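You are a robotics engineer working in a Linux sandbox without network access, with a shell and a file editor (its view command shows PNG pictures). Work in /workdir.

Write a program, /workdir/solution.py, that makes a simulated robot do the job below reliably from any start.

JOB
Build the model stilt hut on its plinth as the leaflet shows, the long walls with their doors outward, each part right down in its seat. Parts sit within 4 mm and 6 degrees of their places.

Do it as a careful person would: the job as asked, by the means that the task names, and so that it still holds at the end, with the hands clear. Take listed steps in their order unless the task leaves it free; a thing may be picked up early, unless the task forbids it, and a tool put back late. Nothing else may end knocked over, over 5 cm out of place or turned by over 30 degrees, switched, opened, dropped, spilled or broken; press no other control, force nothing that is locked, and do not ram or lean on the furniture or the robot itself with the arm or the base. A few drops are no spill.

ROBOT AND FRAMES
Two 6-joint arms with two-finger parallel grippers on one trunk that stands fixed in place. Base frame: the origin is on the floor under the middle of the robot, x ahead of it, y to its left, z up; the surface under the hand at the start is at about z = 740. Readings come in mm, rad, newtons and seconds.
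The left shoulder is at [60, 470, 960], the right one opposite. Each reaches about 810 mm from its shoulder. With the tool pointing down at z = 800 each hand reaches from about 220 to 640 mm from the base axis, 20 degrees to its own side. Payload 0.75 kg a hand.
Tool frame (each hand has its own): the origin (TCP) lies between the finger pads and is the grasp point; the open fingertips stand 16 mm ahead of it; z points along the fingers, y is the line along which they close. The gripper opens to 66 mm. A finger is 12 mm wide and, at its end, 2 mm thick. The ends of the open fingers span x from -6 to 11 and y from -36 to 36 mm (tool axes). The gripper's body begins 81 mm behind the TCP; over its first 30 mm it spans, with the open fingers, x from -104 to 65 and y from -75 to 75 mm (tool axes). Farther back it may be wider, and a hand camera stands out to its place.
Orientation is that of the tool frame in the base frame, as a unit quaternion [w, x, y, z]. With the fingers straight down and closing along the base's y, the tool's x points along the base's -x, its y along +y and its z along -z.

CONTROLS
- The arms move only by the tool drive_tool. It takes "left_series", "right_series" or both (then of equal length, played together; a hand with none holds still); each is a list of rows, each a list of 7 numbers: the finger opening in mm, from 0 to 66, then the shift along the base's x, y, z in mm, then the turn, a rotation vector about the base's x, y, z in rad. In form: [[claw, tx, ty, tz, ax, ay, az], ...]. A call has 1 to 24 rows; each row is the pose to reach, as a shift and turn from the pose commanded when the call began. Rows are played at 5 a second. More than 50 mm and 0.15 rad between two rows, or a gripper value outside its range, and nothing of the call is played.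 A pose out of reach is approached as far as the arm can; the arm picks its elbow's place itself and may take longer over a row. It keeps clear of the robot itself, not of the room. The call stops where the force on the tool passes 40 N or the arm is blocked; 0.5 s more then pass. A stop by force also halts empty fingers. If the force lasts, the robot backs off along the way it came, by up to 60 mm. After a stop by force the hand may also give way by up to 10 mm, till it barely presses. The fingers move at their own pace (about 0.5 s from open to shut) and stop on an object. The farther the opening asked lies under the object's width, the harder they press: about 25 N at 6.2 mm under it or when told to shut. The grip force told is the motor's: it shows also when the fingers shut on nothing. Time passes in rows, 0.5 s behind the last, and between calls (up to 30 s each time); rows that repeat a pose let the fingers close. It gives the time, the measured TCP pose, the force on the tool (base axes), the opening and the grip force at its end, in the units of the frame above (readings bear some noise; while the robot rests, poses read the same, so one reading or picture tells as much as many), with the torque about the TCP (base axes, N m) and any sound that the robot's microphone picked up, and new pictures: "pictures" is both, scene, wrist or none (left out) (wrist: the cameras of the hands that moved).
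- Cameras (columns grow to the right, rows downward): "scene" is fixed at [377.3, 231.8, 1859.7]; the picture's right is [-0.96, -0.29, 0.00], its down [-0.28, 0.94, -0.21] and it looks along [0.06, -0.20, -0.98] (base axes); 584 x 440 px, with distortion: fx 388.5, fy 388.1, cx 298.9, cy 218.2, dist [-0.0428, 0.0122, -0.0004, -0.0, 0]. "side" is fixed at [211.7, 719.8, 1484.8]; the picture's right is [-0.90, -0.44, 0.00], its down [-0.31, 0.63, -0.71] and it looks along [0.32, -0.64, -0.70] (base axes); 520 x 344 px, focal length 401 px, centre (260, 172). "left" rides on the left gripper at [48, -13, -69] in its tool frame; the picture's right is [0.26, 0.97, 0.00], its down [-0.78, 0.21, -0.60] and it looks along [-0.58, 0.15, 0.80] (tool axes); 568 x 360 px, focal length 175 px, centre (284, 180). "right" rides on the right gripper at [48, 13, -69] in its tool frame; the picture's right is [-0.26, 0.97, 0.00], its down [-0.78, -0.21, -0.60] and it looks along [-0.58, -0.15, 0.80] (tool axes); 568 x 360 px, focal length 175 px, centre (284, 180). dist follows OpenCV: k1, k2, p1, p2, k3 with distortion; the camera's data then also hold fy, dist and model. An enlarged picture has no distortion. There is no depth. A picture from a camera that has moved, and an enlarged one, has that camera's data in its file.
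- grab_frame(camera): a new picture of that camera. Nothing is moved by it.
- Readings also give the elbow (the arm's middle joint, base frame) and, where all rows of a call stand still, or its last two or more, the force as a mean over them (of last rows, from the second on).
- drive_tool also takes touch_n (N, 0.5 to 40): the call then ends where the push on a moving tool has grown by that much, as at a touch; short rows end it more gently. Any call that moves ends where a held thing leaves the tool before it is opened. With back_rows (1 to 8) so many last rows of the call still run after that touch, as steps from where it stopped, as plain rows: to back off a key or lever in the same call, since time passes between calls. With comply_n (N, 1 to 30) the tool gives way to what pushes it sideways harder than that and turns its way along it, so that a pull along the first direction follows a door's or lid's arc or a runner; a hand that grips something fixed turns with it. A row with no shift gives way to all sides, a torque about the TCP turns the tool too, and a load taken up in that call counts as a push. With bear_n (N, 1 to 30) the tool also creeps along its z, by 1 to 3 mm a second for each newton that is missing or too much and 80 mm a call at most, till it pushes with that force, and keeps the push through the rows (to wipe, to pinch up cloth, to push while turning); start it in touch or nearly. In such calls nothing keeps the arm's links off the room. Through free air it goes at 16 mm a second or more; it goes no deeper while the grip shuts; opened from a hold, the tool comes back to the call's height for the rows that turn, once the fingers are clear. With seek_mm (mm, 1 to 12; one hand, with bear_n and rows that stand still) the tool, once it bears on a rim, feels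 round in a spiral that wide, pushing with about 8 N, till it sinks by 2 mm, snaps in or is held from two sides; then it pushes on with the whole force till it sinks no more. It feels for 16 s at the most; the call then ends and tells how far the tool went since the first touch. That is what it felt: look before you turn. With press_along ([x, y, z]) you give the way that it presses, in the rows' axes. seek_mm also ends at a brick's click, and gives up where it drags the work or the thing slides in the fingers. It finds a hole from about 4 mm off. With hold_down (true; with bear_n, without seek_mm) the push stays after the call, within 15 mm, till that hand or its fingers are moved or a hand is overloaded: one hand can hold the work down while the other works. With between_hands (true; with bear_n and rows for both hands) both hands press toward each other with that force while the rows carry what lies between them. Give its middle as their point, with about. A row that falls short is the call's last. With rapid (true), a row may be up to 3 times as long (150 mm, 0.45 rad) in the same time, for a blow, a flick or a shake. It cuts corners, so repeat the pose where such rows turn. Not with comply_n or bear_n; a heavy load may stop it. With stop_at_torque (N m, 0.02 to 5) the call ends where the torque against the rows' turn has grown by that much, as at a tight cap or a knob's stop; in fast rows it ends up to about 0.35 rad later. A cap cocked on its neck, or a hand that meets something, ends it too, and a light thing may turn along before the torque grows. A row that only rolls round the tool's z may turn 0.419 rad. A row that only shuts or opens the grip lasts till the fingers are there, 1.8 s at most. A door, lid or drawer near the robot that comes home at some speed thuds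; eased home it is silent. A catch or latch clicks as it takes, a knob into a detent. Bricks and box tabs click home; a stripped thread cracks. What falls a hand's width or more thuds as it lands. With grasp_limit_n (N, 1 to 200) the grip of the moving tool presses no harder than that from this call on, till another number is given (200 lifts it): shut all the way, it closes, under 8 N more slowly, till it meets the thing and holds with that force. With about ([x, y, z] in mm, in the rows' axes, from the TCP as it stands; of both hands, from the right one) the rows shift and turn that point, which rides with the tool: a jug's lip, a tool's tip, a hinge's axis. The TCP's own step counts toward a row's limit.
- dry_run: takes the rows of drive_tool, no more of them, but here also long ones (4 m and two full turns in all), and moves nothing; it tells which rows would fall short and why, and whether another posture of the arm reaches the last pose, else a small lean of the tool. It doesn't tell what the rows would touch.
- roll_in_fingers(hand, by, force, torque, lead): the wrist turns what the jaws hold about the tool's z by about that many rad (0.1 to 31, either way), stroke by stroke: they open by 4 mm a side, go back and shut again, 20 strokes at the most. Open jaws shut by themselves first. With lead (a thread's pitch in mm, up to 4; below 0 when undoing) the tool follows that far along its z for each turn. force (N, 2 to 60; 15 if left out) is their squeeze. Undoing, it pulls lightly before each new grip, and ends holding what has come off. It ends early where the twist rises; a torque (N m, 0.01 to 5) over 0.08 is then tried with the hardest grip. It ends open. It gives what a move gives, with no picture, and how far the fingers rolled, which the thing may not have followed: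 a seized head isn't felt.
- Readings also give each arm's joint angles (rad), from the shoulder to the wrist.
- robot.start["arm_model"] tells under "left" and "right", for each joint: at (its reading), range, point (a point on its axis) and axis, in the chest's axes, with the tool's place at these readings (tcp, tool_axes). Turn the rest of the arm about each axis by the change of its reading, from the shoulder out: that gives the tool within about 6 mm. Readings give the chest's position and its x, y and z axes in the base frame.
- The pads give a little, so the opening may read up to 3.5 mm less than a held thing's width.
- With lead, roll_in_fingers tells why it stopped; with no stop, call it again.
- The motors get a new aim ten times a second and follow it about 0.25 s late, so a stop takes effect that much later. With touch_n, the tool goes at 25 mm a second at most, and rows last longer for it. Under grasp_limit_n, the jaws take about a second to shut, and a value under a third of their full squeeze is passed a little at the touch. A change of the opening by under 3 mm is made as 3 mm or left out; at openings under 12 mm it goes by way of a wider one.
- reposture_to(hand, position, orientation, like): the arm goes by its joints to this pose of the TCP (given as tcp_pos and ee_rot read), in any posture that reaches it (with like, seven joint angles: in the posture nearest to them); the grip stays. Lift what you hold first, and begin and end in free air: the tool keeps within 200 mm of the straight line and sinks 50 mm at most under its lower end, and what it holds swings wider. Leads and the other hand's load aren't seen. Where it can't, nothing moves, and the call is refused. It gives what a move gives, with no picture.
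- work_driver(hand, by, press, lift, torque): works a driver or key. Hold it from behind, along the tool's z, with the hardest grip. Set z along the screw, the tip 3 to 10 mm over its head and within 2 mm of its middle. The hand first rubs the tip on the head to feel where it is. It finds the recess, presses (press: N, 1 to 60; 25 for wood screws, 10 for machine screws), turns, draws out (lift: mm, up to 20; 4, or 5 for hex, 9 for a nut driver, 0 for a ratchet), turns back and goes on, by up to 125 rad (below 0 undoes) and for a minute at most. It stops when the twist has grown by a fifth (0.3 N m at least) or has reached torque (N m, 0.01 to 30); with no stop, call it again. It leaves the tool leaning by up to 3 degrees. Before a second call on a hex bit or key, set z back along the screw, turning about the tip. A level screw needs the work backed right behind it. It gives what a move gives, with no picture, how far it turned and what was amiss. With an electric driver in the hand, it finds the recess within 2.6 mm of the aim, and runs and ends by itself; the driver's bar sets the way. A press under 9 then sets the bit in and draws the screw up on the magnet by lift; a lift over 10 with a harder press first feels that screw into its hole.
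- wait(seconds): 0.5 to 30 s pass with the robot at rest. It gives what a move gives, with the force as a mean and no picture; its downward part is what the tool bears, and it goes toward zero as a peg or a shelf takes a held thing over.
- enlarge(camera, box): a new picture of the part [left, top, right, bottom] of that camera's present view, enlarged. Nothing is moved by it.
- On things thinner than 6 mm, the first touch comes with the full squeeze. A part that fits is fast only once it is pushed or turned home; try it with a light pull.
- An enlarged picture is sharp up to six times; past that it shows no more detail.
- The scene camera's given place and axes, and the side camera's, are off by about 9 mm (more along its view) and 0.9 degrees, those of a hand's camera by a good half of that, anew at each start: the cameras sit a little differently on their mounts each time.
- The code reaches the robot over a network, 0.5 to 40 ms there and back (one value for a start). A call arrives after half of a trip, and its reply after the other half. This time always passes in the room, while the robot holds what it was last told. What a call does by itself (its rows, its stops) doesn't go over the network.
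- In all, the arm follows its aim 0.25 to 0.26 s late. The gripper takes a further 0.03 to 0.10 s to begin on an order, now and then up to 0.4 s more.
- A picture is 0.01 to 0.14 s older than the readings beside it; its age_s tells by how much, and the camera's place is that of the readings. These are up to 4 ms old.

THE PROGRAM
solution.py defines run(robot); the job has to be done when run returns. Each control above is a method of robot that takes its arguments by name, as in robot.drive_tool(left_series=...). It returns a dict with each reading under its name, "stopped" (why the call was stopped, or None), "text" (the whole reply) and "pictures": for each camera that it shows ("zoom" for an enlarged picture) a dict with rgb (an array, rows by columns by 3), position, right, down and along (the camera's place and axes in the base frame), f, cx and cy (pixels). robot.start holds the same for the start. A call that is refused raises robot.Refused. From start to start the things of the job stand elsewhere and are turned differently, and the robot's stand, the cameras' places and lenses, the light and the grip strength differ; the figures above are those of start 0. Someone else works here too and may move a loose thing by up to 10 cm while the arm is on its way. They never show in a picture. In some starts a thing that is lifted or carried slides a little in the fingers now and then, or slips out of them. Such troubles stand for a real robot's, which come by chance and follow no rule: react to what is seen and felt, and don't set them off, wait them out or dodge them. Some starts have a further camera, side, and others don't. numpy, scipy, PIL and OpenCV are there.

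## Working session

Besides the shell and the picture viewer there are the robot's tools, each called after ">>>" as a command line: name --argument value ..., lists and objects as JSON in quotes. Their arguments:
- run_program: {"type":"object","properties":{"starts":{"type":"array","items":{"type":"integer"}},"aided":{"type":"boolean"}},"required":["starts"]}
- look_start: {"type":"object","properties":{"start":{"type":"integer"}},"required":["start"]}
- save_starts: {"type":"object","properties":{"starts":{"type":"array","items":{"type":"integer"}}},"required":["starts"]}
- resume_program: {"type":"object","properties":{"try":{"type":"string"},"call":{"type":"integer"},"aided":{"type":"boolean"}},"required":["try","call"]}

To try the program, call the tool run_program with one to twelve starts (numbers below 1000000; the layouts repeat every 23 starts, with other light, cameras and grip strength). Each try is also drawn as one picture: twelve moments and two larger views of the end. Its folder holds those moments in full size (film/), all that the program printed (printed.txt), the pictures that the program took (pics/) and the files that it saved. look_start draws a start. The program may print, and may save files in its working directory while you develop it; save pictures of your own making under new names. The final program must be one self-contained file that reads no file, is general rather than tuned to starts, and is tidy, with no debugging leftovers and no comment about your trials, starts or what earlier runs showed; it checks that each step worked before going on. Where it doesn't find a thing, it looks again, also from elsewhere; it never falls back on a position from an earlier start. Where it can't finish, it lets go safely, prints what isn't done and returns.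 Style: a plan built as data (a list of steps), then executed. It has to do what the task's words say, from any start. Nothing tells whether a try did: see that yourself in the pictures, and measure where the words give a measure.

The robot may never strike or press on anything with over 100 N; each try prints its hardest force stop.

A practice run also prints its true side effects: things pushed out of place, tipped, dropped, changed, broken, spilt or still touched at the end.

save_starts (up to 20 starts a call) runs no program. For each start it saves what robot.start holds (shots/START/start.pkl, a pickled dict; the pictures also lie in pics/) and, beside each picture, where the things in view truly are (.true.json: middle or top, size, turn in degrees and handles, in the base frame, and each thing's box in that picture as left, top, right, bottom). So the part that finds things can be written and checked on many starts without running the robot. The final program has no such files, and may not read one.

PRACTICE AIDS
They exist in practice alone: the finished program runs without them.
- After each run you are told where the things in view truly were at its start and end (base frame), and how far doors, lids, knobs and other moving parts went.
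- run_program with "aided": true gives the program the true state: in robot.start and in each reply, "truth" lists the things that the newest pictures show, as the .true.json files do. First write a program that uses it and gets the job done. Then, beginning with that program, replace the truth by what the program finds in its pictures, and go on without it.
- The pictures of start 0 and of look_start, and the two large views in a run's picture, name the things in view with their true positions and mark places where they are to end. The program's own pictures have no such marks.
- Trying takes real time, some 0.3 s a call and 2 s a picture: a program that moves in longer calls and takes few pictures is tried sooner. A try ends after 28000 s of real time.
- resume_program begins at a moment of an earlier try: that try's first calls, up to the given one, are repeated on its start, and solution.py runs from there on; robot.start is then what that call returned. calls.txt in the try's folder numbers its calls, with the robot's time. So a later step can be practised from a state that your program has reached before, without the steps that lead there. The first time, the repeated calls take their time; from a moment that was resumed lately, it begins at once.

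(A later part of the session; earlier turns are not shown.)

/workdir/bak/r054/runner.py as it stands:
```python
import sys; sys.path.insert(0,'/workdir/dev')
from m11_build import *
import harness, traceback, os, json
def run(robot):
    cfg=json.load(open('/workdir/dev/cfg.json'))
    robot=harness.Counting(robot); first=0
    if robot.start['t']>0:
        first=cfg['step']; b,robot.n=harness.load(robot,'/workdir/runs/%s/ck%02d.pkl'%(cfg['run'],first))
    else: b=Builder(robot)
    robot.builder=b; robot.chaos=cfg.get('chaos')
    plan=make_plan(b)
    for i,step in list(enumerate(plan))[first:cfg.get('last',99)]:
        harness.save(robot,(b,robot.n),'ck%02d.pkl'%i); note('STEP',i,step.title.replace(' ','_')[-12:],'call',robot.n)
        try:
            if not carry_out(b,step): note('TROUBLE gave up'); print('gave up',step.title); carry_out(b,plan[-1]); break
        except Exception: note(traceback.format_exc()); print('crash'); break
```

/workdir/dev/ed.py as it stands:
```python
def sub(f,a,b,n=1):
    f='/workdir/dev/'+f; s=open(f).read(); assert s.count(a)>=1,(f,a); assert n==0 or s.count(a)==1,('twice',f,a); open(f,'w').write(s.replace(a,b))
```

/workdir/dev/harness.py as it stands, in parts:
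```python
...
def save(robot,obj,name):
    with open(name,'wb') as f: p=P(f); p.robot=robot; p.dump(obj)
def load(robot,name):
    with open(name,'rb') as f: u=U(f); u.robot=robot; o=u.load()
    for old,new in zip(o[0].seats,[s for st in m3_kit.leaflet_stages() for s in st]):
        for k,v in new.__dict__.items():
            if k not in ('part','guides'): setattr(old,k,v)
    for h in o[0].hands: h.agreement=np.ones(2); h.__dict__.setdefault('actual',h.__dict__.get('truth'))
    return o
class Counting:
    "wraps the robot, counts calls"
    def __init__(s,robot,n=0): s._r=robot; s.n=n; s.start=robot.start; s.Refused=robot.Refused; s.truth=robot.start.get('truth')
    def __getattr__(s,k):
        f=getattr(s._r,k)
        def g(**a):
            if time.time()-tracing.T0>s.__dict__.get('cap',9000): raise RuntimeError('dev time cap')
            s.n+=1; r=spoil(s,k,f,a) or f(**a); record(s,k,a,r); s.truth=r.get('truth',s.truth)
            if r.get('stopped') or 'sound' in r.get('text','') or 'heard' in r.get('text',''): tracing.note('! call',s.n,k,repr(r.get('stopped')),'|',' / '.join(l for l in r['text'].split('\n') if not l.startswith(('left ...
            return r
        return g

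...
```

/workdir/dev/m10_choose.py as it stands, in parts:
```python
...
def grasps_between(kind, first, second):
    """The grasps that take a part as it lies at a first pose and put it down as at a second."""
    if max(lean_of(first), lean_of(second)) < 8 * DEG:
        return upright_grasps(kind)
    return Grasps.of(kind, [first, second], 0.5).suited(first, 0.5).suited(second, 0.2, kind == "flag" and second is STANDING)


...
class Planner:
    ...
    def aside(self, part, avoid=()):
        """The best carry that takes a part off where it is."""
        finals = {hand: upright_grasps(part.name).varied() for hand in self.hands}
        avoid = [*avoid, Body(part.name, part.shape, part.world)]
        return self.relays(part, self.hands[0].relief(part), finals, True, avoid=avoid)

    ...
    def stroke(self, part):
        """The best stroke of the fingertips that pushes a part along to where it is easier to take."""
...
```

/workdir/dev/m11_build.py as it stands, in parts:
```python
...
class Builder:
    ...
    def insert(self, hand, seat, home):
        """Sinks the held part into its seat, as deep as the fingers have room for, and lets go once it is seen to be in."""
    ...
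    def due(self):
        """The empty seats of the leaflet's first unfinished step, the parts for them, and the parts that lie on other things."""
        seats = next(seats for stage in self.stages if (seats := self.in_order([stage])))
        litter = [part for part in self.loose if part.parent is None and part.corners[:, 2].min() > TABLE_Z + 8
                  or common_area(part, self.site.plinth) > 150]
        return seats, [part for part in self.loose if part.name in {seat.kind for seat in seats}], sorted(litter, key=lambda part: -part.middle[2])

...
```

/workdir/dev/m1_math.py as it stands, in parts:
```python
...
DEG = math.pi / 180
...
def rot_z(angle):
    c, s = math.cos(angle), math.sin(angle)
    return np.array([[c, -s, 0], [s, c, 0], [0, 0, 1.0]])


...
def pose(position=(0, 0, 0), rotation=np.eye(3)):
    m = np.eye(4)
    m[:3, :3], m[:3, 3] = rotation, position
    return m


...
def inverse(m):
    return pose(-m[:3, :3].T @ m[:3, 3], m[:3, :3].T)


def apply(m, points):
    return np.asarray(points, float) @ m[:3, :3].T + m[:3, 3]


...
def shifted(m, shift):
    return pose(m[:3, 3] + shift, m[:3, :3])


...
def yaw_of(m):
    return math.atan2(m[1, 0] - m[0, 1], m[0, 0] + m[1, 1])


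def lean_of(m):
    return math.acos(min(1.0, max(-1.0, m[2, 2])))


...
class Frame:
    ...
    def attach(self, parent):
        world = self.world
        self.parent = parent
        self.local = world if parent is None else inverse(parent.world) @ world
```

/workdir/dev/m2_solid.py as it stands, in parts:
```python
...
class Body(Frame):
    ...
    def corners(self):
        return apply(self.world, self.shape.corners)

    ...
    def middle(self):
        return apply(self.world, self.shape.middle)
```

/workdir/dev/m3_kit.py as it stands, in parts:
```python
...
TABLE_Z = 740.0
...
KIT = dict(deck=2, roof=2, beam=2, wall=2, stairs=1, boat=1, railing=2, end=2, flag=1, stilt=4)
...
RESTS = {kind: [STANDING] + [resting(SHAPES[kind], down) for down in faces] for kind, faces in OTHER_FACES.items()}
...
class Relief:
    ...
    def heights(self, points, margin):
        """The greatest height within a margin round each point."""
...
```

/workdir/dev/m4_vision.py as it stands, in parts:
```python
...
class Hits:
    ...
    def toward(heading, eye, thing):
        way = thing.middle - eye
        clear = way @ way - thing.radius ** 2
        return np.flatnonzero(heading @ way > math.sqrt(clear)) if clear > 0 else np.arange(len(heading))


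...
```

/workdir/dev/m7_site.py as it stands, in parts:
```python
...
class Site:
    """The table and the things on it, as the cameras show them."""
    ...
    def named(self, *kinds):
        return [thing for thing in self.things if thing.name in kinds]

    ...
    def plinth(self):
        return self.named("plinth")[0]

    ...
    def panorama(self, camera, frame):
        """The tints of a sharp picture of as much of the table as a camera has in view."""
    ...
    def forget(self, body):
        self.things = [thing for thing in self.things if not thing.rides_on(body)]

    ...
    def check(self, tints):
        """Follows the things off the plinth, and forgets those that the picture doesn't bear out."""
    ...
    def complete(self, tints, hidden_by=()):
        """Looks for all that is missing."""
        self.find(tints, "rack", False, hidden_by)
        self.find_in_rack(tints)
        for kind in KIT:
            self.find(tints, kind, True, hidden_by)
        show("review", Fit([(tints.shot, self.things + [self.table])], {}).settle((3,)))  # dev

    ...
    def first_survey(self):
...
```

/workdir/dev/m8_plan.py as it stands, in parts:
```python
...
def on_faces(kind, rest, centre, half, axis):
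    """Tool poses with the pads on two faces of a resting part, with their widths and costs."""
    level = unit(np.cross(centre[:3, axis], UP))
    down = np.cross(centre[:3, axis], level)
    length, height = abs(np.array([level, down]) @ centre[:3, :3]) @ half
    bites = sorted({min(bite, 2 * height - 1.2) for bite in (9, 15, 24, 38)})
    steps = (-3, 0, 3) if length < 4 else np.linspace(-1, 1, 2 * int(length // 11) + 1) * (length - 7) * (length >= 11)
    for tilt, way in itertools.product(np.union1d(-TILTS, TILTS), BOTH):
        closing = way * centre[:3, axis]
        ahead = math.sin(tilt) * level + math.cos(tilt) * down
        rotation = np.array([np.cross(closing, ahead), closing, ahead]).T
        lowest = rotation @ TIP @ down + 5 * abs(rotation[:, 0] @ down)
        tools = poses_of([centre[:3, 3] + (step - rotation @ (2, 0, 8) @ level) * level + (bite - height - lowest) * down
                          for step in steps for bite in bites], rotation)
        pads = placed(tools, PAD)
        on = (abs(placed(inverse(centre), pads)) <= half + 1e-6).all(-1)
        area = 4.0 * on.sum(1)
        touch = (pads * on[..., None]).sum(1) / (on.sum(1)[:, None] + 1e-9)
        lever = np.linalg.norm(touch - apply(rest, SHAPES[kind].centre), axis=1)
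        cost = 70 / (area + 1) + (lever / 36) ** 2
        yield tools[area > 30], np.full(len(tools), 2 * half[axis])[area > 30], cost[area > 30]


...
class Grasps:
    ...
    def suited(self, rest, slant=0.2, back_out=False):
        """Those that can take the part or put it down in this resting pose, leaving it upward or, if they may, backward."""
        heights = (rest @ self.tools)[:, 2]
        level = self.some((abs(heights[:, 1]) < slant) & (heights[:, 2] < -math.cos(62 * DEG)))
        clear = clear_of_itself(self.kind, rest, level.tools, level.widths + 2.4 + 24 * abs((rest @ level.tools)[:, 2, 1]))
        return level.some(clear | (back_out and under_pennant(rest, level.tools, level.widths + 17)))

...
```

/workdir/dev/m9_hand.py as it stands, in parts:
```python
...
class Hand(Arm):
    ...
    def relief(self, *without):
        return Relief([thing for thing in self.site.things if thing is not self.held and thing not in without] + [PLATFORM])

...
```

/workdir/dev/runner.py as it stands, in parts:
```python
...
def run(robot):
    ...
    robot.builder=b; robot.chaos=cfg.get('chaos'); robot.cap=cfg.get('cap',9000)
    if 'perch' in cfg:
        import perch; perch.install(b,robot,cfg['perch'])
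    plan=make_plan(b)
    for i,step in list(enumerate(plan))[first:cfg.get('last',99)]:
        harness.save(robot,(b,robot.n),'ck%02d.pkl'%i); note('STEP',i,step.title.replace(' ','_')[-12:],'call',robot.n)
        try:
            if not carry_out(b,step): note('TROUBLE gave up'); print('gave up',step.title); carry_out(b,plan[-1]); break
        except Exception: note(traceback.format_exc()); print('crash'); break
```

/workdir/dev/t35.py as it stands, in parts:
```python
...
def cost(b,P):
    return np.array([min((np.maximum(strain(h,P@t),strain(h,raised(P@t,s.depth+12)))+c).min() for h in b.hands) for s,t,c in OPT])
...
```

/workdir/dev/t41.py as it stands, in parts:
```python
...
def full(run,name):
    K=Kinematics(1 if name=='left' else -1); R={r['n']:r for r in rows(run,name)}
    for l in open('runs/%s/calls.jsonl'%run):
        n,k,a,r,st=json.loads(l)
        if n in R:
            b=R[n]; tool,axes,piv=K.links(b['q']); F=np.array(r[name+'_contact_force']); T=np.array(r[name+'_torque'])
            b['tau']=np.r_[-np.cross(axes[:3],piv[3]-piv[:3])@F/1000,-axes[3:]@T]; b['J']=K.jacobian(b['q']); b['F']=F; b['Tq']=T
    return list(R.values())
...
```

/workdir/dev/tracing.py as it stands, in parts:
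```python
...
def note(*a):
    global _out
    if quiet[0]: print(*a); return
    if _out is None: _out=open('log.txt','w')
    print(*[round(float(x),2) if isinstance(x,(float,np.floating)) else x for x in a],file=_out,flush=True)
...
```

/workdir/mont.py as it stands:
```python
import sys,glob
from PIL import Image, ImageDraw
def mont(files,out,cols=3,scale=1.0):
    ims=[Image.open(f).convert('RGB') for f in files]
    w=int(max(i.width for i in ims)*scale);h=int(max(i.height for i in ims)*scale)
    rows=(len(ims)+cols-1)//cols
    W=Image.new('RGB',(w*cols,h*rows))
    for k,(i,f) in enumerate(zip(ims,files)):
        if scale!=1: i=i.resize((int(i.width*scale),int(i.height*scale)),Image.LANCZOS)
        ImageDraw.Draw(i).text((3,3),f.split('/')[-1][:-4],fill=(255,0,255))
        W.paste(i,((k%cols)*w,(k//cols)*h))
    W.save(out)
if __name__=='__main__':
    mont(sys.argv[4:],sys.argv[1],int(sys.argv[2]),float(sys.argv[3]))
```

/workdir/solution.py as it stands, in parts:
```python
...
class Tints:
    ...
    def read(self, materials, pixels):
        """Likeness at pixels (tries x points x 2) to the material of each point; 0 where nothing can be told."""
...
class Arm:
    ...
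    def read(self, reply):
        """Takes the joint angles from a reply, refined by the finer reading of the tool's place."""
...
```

```bash
cd /workdir; for f in runs/051_start108/log.txt runs/051_start92/log.txt; do echo "## $f"; grep -A400 "RELAY deck.*FROM 16" $f | grep "^==\|TROUBLE\|gripped\|in hand\|rests\|OVERT\|STEP\|^deck" | cut -c1-170 | head -32; done; grep -n "def wrong_way_up" -A22 dev/m*.py | cut -d- -f3-; grep -n "def tumbled_poses" -A40 dev/m5_find.py
```

```text
## runs/051_start108/log.txt
== RELAY deck right cost 24.42 tilt 123.46 at [-37.28   0.    -5.2 ]  FROM 163 TO 77 t 1009.9
  gripped 55.2 56.3 [ 1.12  0.45  1.38 -0.   -0.01  0.  ]
  in hand [-0.61 -0.86  0.06 -1.66  0.12 -0.98]
  in hand [-0.62 -0.91  0.03 -1.65  0.15 -1.03]
  rests -0.47
== back deck board right cost 1.61 tilt 12.0 at [-24.82   0.    17.4 ]   t 1060.5
  gripped 54.9 56.3 [ 0.23 -0.26  0.92 -0.    0.    0.  ]
  in hand [-0.26  0.18 -0.84 -0.06  0.39  0.21]
  in hand [-0.32  0.21 -0.93  0.03  0.46  0.25]
  in hand [-0.26  0.3  -1.06  0.06  0.48  0.38]
  rests -0.58 seen [[0.4, 1.5, -0.7], [0.4, 1.2, -1.0]] lift 0.0
STEP 13 art_8_(deck) call 999
== RELAY stairs left cost 3.88 tilt 12.0 at [ 0.    4.98 21.8 ]   t 1101.6
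  gripped 29.4 30.0 [-0.73 -1.39  0.82 -0.01 -0.02 -0.  ]
TROUBLE the stairs has slipped out of the fingers
deck [(1.79, 570, 273, 748, 164, 'r'), (1.72, 569, 275, 748, 0, 'r'), (1.65, 568, 269, 764, 6, 'T')]
== RELAY stairs left cost 11.45 tilt 90.0 at [-16.     8.66  26.93]  FROM 90 TO 89 t 1128.6
  gripped 49.0 43.08 [-0.2   0.9   0.61 -0.02  0.   -0.  ]
TROUBLE the fingers don't hold the stairs
== examine flag [306.76 447.31 740.  ]
== RELAY stairs left cost 11.49 tilt 90.53 at [-16.04   8.66  26.78]  FROM 90 TO 89 t 1184.6
  gripped 42.3 43.08 [ 1.28 -1.2   0.15  0.02 -0.    0.  ]
TROUBLE the stairs has slipped out of the fingers
== RELAY stairs left cost 11.37 tilt 90.0 at [-16.     8.66  26.93]  FROM 90 TO 89 t 1218.5
  gripped 41.7 43.08 [-0.2   0.16  1.93 -0.02  0.    0.  ]
  in hand [ 0.59  0.15 -1.89  1.06  0.46  0.29]
  in hand [ 0.64  0.11 -1.94  1.06  0.44  0.2 ]
  rests -0.82
== RAKE deck left cost 6.98 [-14.59 -82.72   0.  ]
TROUBLE the fingers don't get down beside the deck
== RELAY deck left cost 26.87 tilt 129.48 at [-47.28   0.    -9.18]  FROM 179 TO 77 t 1291.8
  gripped 55.4 56.3 [-0.11  0.04 -0.36 -0.01 -0.01 -0.  ]
## runs/051_start92/log.txt
== RELAY deck left cost 25.7 tilt 130.07 at [36.55 -0.   -5.59]  FROM 165 TO 77 t 1155.8
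  gripped 55.2 56.3 [-0.12 -0.23 -0.51  0.02 -0.01 -0.  ]
TROUBLE the deck has slipped out of the fingers
deck [(1.52, 589, 175, 748, 164, 'r'), (1.42, 590, 134, 840, 101, 'T'), (1.4, 590, 137, 832, 102, 'T')]
== examine end [ 504.59 -160.02  740.  ]
== RELAY deck left cost 28.8 tilt 122.46 at [ 38.62   0.   -10.64]  FROM 163 TO 65 t 1201.6
  gripped 55.2 56.3 [-0.56  0.25 -0.1  -0.   -0.02  0.  ]
  in hand [-0.6  -0.2  -0.19  0.42  0.02  0.33]
  in hand [-0.6  -0.24 -0.19  0.43 -0.01  0.38]
  rests -0.81
== front deck board left cost 3.69 tilt 32.0 at [ 5.94  0.   16.17]   t 1235.8
  gripped 54.9 56.3 [ 0.52 -0.72 -0.19 -0.01  0.01  0.  ]
  in hand [-0.15  0.04 -0.31 -0.03 -0.12  0.4 ]
  in hand [-0.15  0.06 -0.33  0.06 -0.13  0.34]
  in hand [-0.14  0.08 -0.35  0.15 -0.21  0.26]
  rests 6.78 seen [[-0.3, -0.2, 6.0], [-0.3, 0.5, 6.4]] lift 9.0
STEP 14 art_9_(wall) call 1038
== back long wall right cost 2.53 tilt 46.0 at [-18.14   0.    47.82]   t 1274.4
  gripped 13.4 14.1 [ 0.39  1.27  0.15 -0.03  0.01  0.  ]
  in hand [ 0.93  1.31 -0.2   1.38 -0.93  1.78]
  in hand [ 0.95  1.32 -0.24  1.39 -0.96  1.79]
  in hand [ 0.92  1.26 -0.29  1.32 -0.88  1.8 ]
  rests -0.34 seen [[1.8, -0.5, 1.5], [1.9, -0.1, -1.3]] lift 0.0
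STEP 15 rt_10_(wall) call 1085
== front long wall right cost 1.59 tilt 40.0 at [ 6.67  0.   39.76]   t 1314.5
  gripped 13.2 14.1 [-0.41 -0.73  0.36  0.01  0.    0.01]
  in hand [-0.4   0.32 -0.1   0.47  0.18 -0.41]
  in hand [-0.48  0.31 -0.17  0.48  0.2  -0.42]
  in hand [-0.59  0.26 -0.22  0.45  0.31 -0.42]
  rests 0.91 seen [[-1.2, 0.4, 0.3], [-1.2, 0.1, 0.2]] lift 0.0
STEP 16 art_11_(end) call 1124
== left end wall right cost 4.9 tilt 57.0 at [-7.8   0.   50.94]   t 1347.8
dev/m5_find.py:72:def wrong_way_up(shot, deck, others):
    """Whether a shot shows plank joints on what is taken for a deck board's underside, or none on what is taken for its top."""
    top = apply(inverse(deck.world), shot.frame.world[:3, 3])[2] > 0
    pixels = shot.project(apply(deck.world, [(x, y, DECK_TOP * top) for y in (-20, -12, 12, 20) for x in np.arange(-72, 72, 0.5)]))
    in_view = shot.holds(pixels, 2) & (Hits(shot, [deck] + [other for other in others if other is not deck], pixels).body == 0)
    dips = cv2.morphologyEx(np.log(look_up(shot.slope(0.9)[2], pixels[None]) + 1), cv2.MORPH_BLACKHAT, np.ones((1, 9)))
    spans = np.linalg.norm(pixels[23::24] - pixels[::24], axis=1) * in_view.reshape(-1, 24).all(1)
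    deepest = dips.reshape(-1, 24).max(1)[spans > max(np.sort(spans)[-17], 10)]
    from tracing import note; note("  planks", top, len(deepest), np.percentile(deepest, [25, 50, 75]).round(3).tolist() if len(deepest) else None)  # dev
    return len(deepest) > 8 and (np.median(deepest) > 0.035) != top


class Tints:
    """How much each pixel of a shot looks like each material, from -1 to 1, judged against the table's colour."""

    def __init__(self, shot, distance):
        self.shot, self.distance, self.maps = shot, distance, {}
        self.step = max(1, round(1.6 * shot.f / distance))
        colours = cv2.resize(shot.rgb, None, fx=1 / self.step, fy=1 / self.step, interpolation=cv2.INTER_AREA).astype(np.float32)
        tint = tint_of(colours)
        spots = shot.project([(x, y, TABLE_Z) for x in range(320, 800, 10) for y in range(-520, 520, 10)])
        cells = self.cells(spots[shot.holds(spots, 4)], tint.shape)
        v, u = np.indices(tint.shape[:2], np.float32) / tint.shape[1] - 0.4
246:def tumbled_poses(tints, kind, relief, count):
247-    """The poses whose colours fit best, of a thing that leans or lies at any angle on a relief."""
248-    shot, shape, random = tints.shot, SHAPES[kind], np.random.default_rng(0)
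249-    shifts = np.mgrid[-12:13:3, -12:13:3].reshape(2, -1).T * shot.f / tints.distance
250-
251-    def let_down(rotation, pixel):
252-        points, level = (shape.start - shape.centre) @ rotation.T, TABLE_Z + 25
253-        for _ in range(2):
254-            level += relief.lift(shot.on_level(pixel, level) + points - 3 * unit(points * (1, 1, 0)), 0, 0)
255-        return pose(shot.on_level(pixel, level)[0] - rotation @ shape.centre, rotation)
256-
257-    def tried(rotation, pixel):
258-        stamp = Stamp(shot, Body(kind, shape, let_down(rotation, pixel)), count=200)
259-        scores = stamp.scores(tints, stamp.anchor + shifts)
260-        place = let_down(rotation, pixel + shifts[scores.argmax()])
261-        return scores.max() - relief.overhang(shape, place) / 60, place
262-
263-    found = [tried(rotation, pixel) for pixel in tints.patches(shape) for rotation in Rotation.random(600, random).as_matrix()]
264-    for width in (12 * DEG, 6 * DEG):
265-        found += [tried(rot(turn) @ place[:3, :3], shot.project(apply(place, shape.centre)))
266-                  for place in distinct(found, shape, count, count) for turn in random.normal(0, width, (20, 3))]
267-    return distinct(found, shape, count, count)
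```

```bash
cd /workdir; cat > dev/t74.py <<'E'
import sys; sys.path.insert(0,'/workdir/dev')
from m11_build import *
import harness,time,json,glob,pickle,tracing
tracing.T0=time.time()
def pic(run,n):
    f=glob.glob('/workdir/runs/%s/pics/%03d_*.png'%(run,n))[0]; d=json.load(open(f[:-4]+'.json')); d['rgb']=cv2.imread(f)[...,::-1].copy(); return d
class Fake:
    def __init__(s,run): s.run=run; s.start={'pictures':{}}
    def grab_frame(s,camera): s.n+=1; return {'pictures':{camera:pic(s.run,s.n-1)}}
    def enlarge(s,camera,box): s.n+=1; return {'pictures':{'zoom':pic(s.run,s.n-1)}}
def start(run):
    r=Fake(run)
    for c in ('scene','left','right'):
        f='/workdir/runs/%s/pics/000_%s'%(run,c); d=json.load(open(f+'.json')); d['rgb']=cv2.imread(f+'.png')[...,::-1].copy(); r.start['pictures'][c]=d
    site=Site(r); r.n=3; site.first_survey(); return r,site
if __name__=='__main__':
    r,site=start('094_start329')
    b,n=harness.load(r,'/workdir/runs/092_start306/ck13.pkl')
    old=b.site
    for t in site.things: print(t.name,t.middle.round(),round(yaw_of(t.world)/DEG))
    old.scene,old.lenses,old.table=site.scene,site.lenses,site.table
    for t in old.named('plinth','leaflet','rack'): t.local=site.named(t.name)[0].local
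    for n in (495,953,983,1055):
        r.n=n; tints=old.panorama('scene',old.scene); old.check(tints)
        for t in old.named('deck','stairs'):
            if t.parent is None: old.forget(t)
        old.complete(tints)
        for t in old.named('deck','stairs'): print(n,t.name,t.middle.round(),round(yaw_of(t.world)/DEG),round(lean_of(t.world)/DEG),t.corners.min(0).round(),t.corners.max(0).round())
        harness.save(r,(b,0),'/workdir/v/s329_%d.pkl'%n)
E
cd v; python3 ../dev/t74.py; cat ../dev/tracing.py; tail -20 log.txt | cut -c1-250
```

```text
plinth [473.  80. 756.] -88
rack [318. 243. 749.] 89
leaflet [697. 108. 871.] 2
stilt [317. 197. 783.] 89
stilt [318. 243. 783.] 89
stilt [317. 151. 783.] 89
stilt [319. 289. 783.] 89
deck [346. 475. 748.] 88
deck [592. 400. 748.] 19
roof [ 543. -269.  762.] -162
roof [ 523. -158.  762.] 97
beam [434. 297. 755.] 78
beam [415. 244. 755.] 90
wall [258. -36. 769.] -81
wall [ 304. -189.  769.] 97
stairs [553. 291. 775.] -49
boat [ 390. -199.  752.] 32
railing [ 511. -405.  756.] 85
railing [328. -17. 756.] -180
end [434. -80. 764.] 73
end [ 410. -132.  764.] 77
flag [263. 283. 796.] -67
495 deck [530.  86. 833.] 92 0 [498.  -3. 825.] [561. 175. 841.]
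495 deck [548. 251. 768.] -42 141 [465. 171. 749.] [627. 328. 792.]
953 deck [530.  86. 833.] 92 0 [498.  -3. 825.] [561. 175. 841.]
953 deck [557. 262. 748.] -50 164 [478. 176. 740.] [635. 347. 763.]
953 stairs [553. 304. 797.] -51 0 [520. 273. 762.] [586. 335. 831.]
983 deck [530.  86. 833.] 92 0 [498.  -3. 825.] [561. 175. 841.]
983 deck [526. 242. 759.] -30 32 [436. 174. 738.] [615. 307. 774.]
983 stairs [536. 325. 770.] -25 90 [508. 288. 740.] [565. 363. 800.]
1055 deck [530.  86. 833.] 92 0 [498.  -3. 825.] [561. 175. 841.]
1055 deck [524. 249. 748.] 155 0 [432. 186. 740.] [616. 312. 755.]
1055 stairs [469. 421. 775.] -28 0 [441. 387. 740.] [496. 454. 809.]
import numpy as np, cv2, os, time
np.set_printoptions(suppress=True,precision=2,linewidth=200)
_out=None; count=[0]; T0=time.time(); quiet=[False]
def note(*a):
    global _out
    if quiet[0]: print(*a); return
    if _out is None: _out=open('log.txt','w')
    print(*[round(float(x),2) if isinstance(x,(float,np.floating)) else x for x in a],file=_out,flush=True)
def draw(o,k):
    im=cv2.resize(o.shot.rgb,None,fx=k,fy=k,interpolation=cv2.INTER_CUBIC).copy()
    for p,f,s in zip(o.pixel,getattr(o,'found',np.ones(len(o.body))),o.signed):
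        c=((0,255,0) if s else (0,255,255)) if f>.5 else ((255,0,0) if s else (255,0,255)); q=(p+.5)*k-.5
        cv2.circle(im,(int(round(q[0]*8)),int(round(q[1]*8))),6,c,-1,shift=3)
    return im
def show(name,fit):
    os.makedirs('fits',exist_ok=True); count[0]+=1
    ims=[draw(o,1) for o in fit.outlines]
    if not ims: return
    h=max(i.shape[0] for i in ims); im=np.hstack([np.pad(i,((0,h-i.shape[0]),(0,0),(0,0))) for i in ims])
    cv2.imwrite('fits/%03d_%s.jpg'%(count[0],name),im[...,::-1],[cv2.IMWRITE_JPEG_QUALITY,92]); note('  #%d %s t%d'%(count[0],name,time.time()-T0))
  #2 review t73
  gone wall [256.47 -36.38 740.  ] -0.97
  gone railing [333.42 -16.83 740.  ] -0.57
  gone end [434.13 -80.03 740.  ] -0.57
  gone end [ 407.79 -136.8   740.  ] -0.6
deck [(1.43, 557, 262, 748, 164, 'r'), (1.4, 557, 262, 754, 144, 'T'), (1.37, 559, 260, 748, 0, 'r')]
wall [(1.35, 409, -253, 769, 0, 'r'), (1.27, 408, -251, 773, 1, 'T'), (0.83, 407, -249, 769, 179, 'T')]
stairs [(1.36, 563, 302, 775, 0, 'r'), (1.16, 553, 304, 797, 0, 'r'), (1.12, 563, 301, 770, 90, 'r')]
railing [(1.47, 421, -312, 756, 0, 'r'), (1.36, 442, -335, 756, 0, 'r'), (1.31, 441, -332, 759, 3, 'T')]
end [(1.43, 351, -167, 764, 0, 'r'), (1.36, 425, -388, 765, 0, 'r'), (1.23, 358, -177, 765, 27, 'T'), (1.18, 352, -167, 764, 180, 'r')]
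  #3 review t115
  gone deck [552.27 261.46 755.19] 0.02
  gone stairs [547.74 306.77 762.09] -0.48
deck [(1.61, 526, 242, 759, 32, 'T'), (1.28, 530, 241, 748, 0, 'r'), (1.17, 522, 240, 748, 164, 'r')]
stairs [(1.7, 536, 325, 770, 90, 'r'), (1.65, 535, 325, 773, 90, 'T'), (1.36, 533, 325, 779, 11, 'T')]
  #4 review t129
  gone stairs [521.55 294.07 770.2 ] -0.99
deck [(1.78, 524, 249, 748, 0, 'r'), (1.71, 522, 250, 754, 1, 'T'), (1.66, 521, 251, 750, 174, 'T')]
stairs [(1.73, 469, 421, 775, 0, 'r'), (1.57, 478, 423, 751, 141, 'T'), (1.57, 468, 420, 777, 0, 'T')]
  #5 review t142
```

```bash
cd /workdir; P=runs/094_start329/pics; ls $P | grep png | sort -n | awk -F_ '$1>=476 && $1<=530' | tr '\n' ' '; python3 mont.py v/a.png 4 0.7 $P/484_left.png $P/490_left.png $P/505_left.png $P/506_left.png $P/512_left.png $P/516_left.png $P/517_left.png $P/759_left.png $P/784_left.png $P/883_left.png $P/887_left.png $P/917_left.png $P/921_left.png $P/924_left.png $P/927_left.png $P/931_left.png $P/938_left.png $P/942_left.png $P/949_left.png $P/963_left.png $P/968_left.png $P/993_left.png $P/998_left.png $P/1003_left.png
```

```text
476_zoom.png 477_zoom.png 478_zoom.png 479_zoom.png 483_left.png 484_left.png 485_zoom.png 486_zoom.png 487_zoom.png 488_zoom.png 490_left.png 491_zoom.png 495_scene.png 496_zoom.png 497_zoom.png 498_zoom.png 499_zoom.png 500_zoom.png 501_zoom.png 502_zoom.png 503_zoom.png 505_left.png 506_left.png 507_zoom.png 508_zoom.png 509_zoom.png 510_zoom.png 512_left.png 513_zoom.png 516_left.png 517_left.png 518_zoom.png 519_zoom.png 520_zoom.png 521_zoom.png 525_left.png 526_left.png 527_zoom.png 528_zoom.png 529_zoom.png 530_zoom.png 
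```

View /workdir/v/a.png

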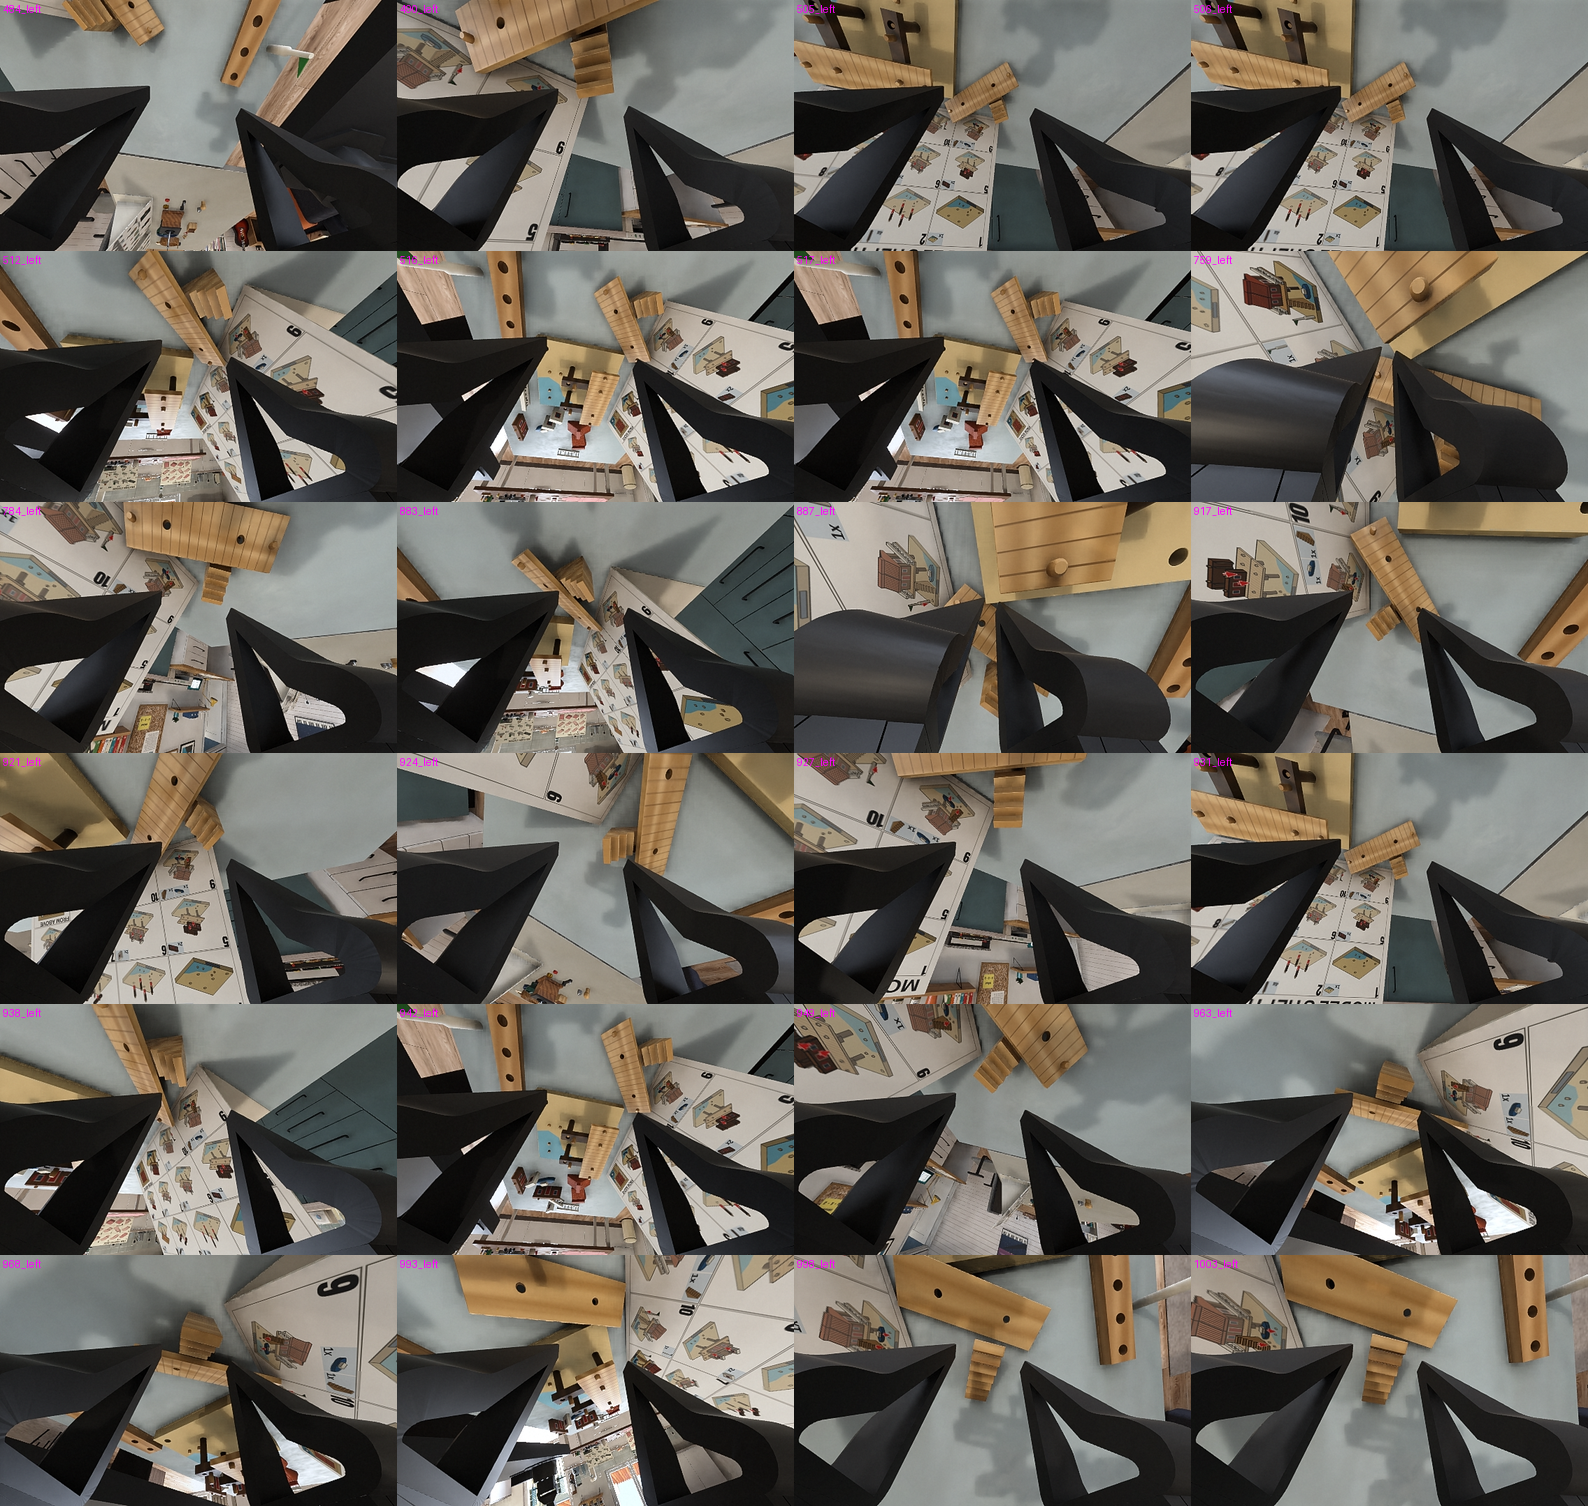

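```bash
cd /workdir; nproc; free -g | head -2; cat > dev/t75.py <<'E'
"dead ends: parts dropped at random in any rest"
import sys; sys.path.insert(0,'/workdir/dev')
import os; os.environ['OMP_NUM_THREADS']='1'; os.environ['OPENBLAS_NUM_THREADS']='1'
from m11_build import *
import harness,time,multiprocessing as mp,tracing,glob,pickle
cv2.setNumThreads(1)
class R: pass
CK=dict(stilt=(8,9),beam=(10,11),deck=(12,13),wall=(14,15),end=(16,17),railing=(18,19),roof=(20,21),boat=(22,),stairs=(22,),flag=(24,))
RUNS=sorted(glob.glob('/workdir/runs/09[23]_start*'))
def case(a):
    kind,ri,seed=a; rnd=np.random.default_rng(seed*131+ri); tracing.note=lambda *a:None
    while True:
        run=RUNS[rnd.integers(len(RUNS))]; ck=CK[kind][rnd.integers(len(CK[kind]))]
        b,_=harness.load(R(),'%s/ck%02d.pkl'%(run,ck)); site=b.site
        seats=[s for s in b.due()[0] if s.kind==kind]; parts=[p for p in b.loose if p.name==kind]
        if seats and parts: break
    part=parts[0]
    for p in parts[1:]: site.forget(p)
    part.attach(None); src=part.middle.copy(); dst=apply(site.plinth.world,seats[0].place[:3,3]); rel=b.hands[0].relief(part)
    while True:
        mid=src+(dst-src)*rnd.random()+rnd.normal(0,45,3)
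        part.local=pose((0,0,0),rot_z(rnd.uniform(0,7)))@RESTS[kind][ri]; part.local=shifted(part.local,(mid-part.middle)*(1,1,0))
        pts=apply(part.world,part.shape.start)
        if rel.heights(pts,1).max()<TABLE_Z+1 and apply(inverse(site.table.world),part.middle)[0]>-290: break
    t=time.time(); c=b.planner.toward(seats[0],[part]); how='carry'
    if not c.hand:
        c=b.planner.stroke(part) if not b.planner.aside(part).hand else b.planner.aside(part); how='stroke' if c.hand else 'DEAD'
    rel=apply(inverse(site.plinth.world),part.middle)
    return kind,ri,seed,how,round(float(c.cost),1),part.middle[:2].round().tolist(),rel[:2].round().tolist(),round(time.time()-t,1)
if __name__=='__main__':
    n=int(sys.argv[1]); kinds=sys.argv[2:] or list(KIT)
    jobs=[(k,ri,s) for k in kinds for ri in range(len(RESTS[k])) for s in range(n)]
    with mp.Pool(os.cpu_count()) as p: res=p.map(case,jobs,4)
    pickle.dump(res,open('/workdir/v/dead.pkl','wb'))
    for k in kinds:
        print(k,' | '.join('%d°: '%round(lean_of(RESTS[k][ri])/DEG)+'/'.join(str(sum(r[0]==k and r[1]==ri and r[3]==h for r in res)) for h in('carry','stroke','DEAD')) for ri in range(len(RESTS[k]))))
E
cd v; time python3 ../dev/t75.py 24 deck
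```

```text
2
               total        used        free      shared  buff/cache   available
Mem:               3           0           3           0           0           3
deck 0°: 22/1/1 | 164°: 5/16/3
real	0m28.308s
user	0m47.703s
sys	0m1.258s
```

```bash
cd /workdir; python3 - <<'E'
import sys; sys.path.insert(0,'dev')
from ed import sub
sub('m8_plan.py','''    bites = sorted({min(bite, 2 * height - 1.2) for bite in (9, 15, 24, 38)})
''','''    slant = abs(centre[2, axis])
    bites = sorted({min(bite, 2 * height - gap) for bite in (9, 15, 24, 38) for gap in (1.2, 1.2 + 5 * round(slant, 1))})
''')
sub('m8_plan.py','''        cost = 70 / (area + 1) + (lever / 36) ** 2
        yield tools[area > 30], np.full(len(tools), 2 * half[axis])[area > 30], cost[area > 30]
''','''        cost, enough = 70 / (area + 1) + (lever / 36) ** 2, area > 30 - 50 * round(slant, 1)
        yield tools[enough], np.full(enough.sum(), 2 * half[axis]), cost[enough]
''')
sub('m10_choose.py','.suited(second, 0.2, kind','.suited(second, 0.3, kind')
E
cd v; python3 ../dev/t73.py | head -7; time python3 ../dev/t75.py 24 deck
```

```text
first 163.9309604524756
[1. 0. 0.] 77 [836, 175, 0, 28, 25, 12, 6, 6] [[-37.0, 0.0, -11.0], [-47.0, 0.0, -11.0], [-58.0, 0.0, -11.0], [-47.0, 0.0, -11.0], [-57.0, 0.0, -11.0], [-60.0, 0.0, -8.0]]
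[1. 0. 0.] 65 [856, 60, 0, 0, 0, 0, 0, 0] []
[1. 0. 0.] 49 [869, 0, 0, 0, 0, 0, 0, 0] []
[-1.  0.  0.] 77 [836, 175, 0, 33, 30, 16, 10, 10] [[60.0, 0.0, -8.0], [57.0, 0.0, -11.0], [47.0, 0.0, -11.0], [58.0, 0.0, -11.0], [47.0, 0.0, -11.0], [37.0, 0.0, -11.0]]
[-1.  0.  0.] 65 [856, 60, 0, 6, 6, 5, 4, 4] [[59.0, 0.0, -10.0], [48.0, 0.0, -10.0], [37.0, 0.0, -10.0], [39.0, 0.0, -11.0]]
[-1.  0.  0.] 49 [869, 0, 0, 0, 0, 0, 0, 0] []
deck 0°: 22/1/1 | 164°: 17/5/2
real	1m1.828s
user	1m7.343s
sys	0m3.822s
```

```bash
cd /workdir/v; time timeout 570 python3 ../dev/t75.py 14; python3 -c "
import pickle
for r in pickle.load(open('dead.pkl','rb')):
    if r[3]=='DEAD': print(r)"
```

```text
deck 0°: 13/0/1 | 164°: 12/1/1
roof 0°: 14/0/0 | 90°: 13/0/1 | 90°: 14/0/0 | 139°: 14/0/0 | 139°: 13/1/0
beam 0°: 14/0/0 | 90°: 14/0/0 | 90°: 13/1/0 | 90°: 14/0/0 | 90°: 14/0/0
wall 0°: 14/0/0 | 90°: 14/0/0 | 90°: 14/0/0 | 90°: 14/0/0 | 90°: 14/0/0
stairs 0°: 14/0/0 | 90°: 11/1/2 | 90°: 13/0/1 | 90°: 12/2/0 | 131°: 11/3/0
boat 0°: 14/0/0 | 90°: 14/0/0 | 90°: 14/0/0 | 180°: 14/0/0
railing 0°: 14/0/0 | 95°: 13/1/0 | 95°: 14/0/0 | 90°: 14/0/0 | 90°: 14/0/0 | 180°: 14/0/0
end 0°: 14/0/0 | 90°: 13/0/1 | 90°: 14/0/0 | 90°: 14/0/0 | 90°: 14/0/0 | 180°: 14/0/0
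flag 0°: 14/0/0 | 90°: 14/0/0 | 90°: 14/0/0 | 90°: 13/1/0 | 90°: 14/0/0 | 90°: 14/0/0
stilt 0°: 14/0/0 | 90°: 13/1/0
('deck', 0, 6, 'DEAD', inf, [731.0, 223.0], [-236.0, 256.0], 2.2)
('deck', 1, 9, 'DEAD', inf, [518.0, 117.0], [-246.0, -37.0], 3.8)
('roof', 1, 13, 'DEAD', inf, [635.0, -181.0], [159.0, 126.0], 3.2)
('stairs', 1, 3, 'DEAD', inf, [704.0, 306.0], [-279.0, 145.0], 2.6)
('stairs', 1, 10, 'DEAD', inf, [658.0, 179.0], [-179.0, 79.0], 2.4)
('stairs', 2, 6, 'DEAD', inf, [585.0, 79.0], [45.0, 149.0], 2.4)
('end', 1, 10, 'DEAD', inf, [661.0, -95.0], [89.0, 136.0], 1.8)
real	7m53.355s
user	12m54.298s
sys	0m20.208s
```

```bash
cd /workdir; cp dev/runner.py solution.py; echo '{"cap":1900,"last":14,"chaos":{"p":0,"deck":0.55,"seed":3}}' > dev/cfg.json; python3 - <<'E'
s=open('/workdir/dev/harness.py').read()
s=s.replace("raise RuntimeError('dev time cap')","raise Cap('dev time cap')").replace("class Counting:","class Cap(BaseException): pass\nclass Counting:")
open('/workdir/dev/harness.py','w').write(s)
s=open('/workdir/dev/runner.py').read()
s=s.replace("except Exception: note(traceback","except (Exception,harness.Cap): note(traceback")
open('/workdir/dev/runner.py','w').write(s)
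E
cp dev/runner.py solution.py
```

```text
(no output)
```

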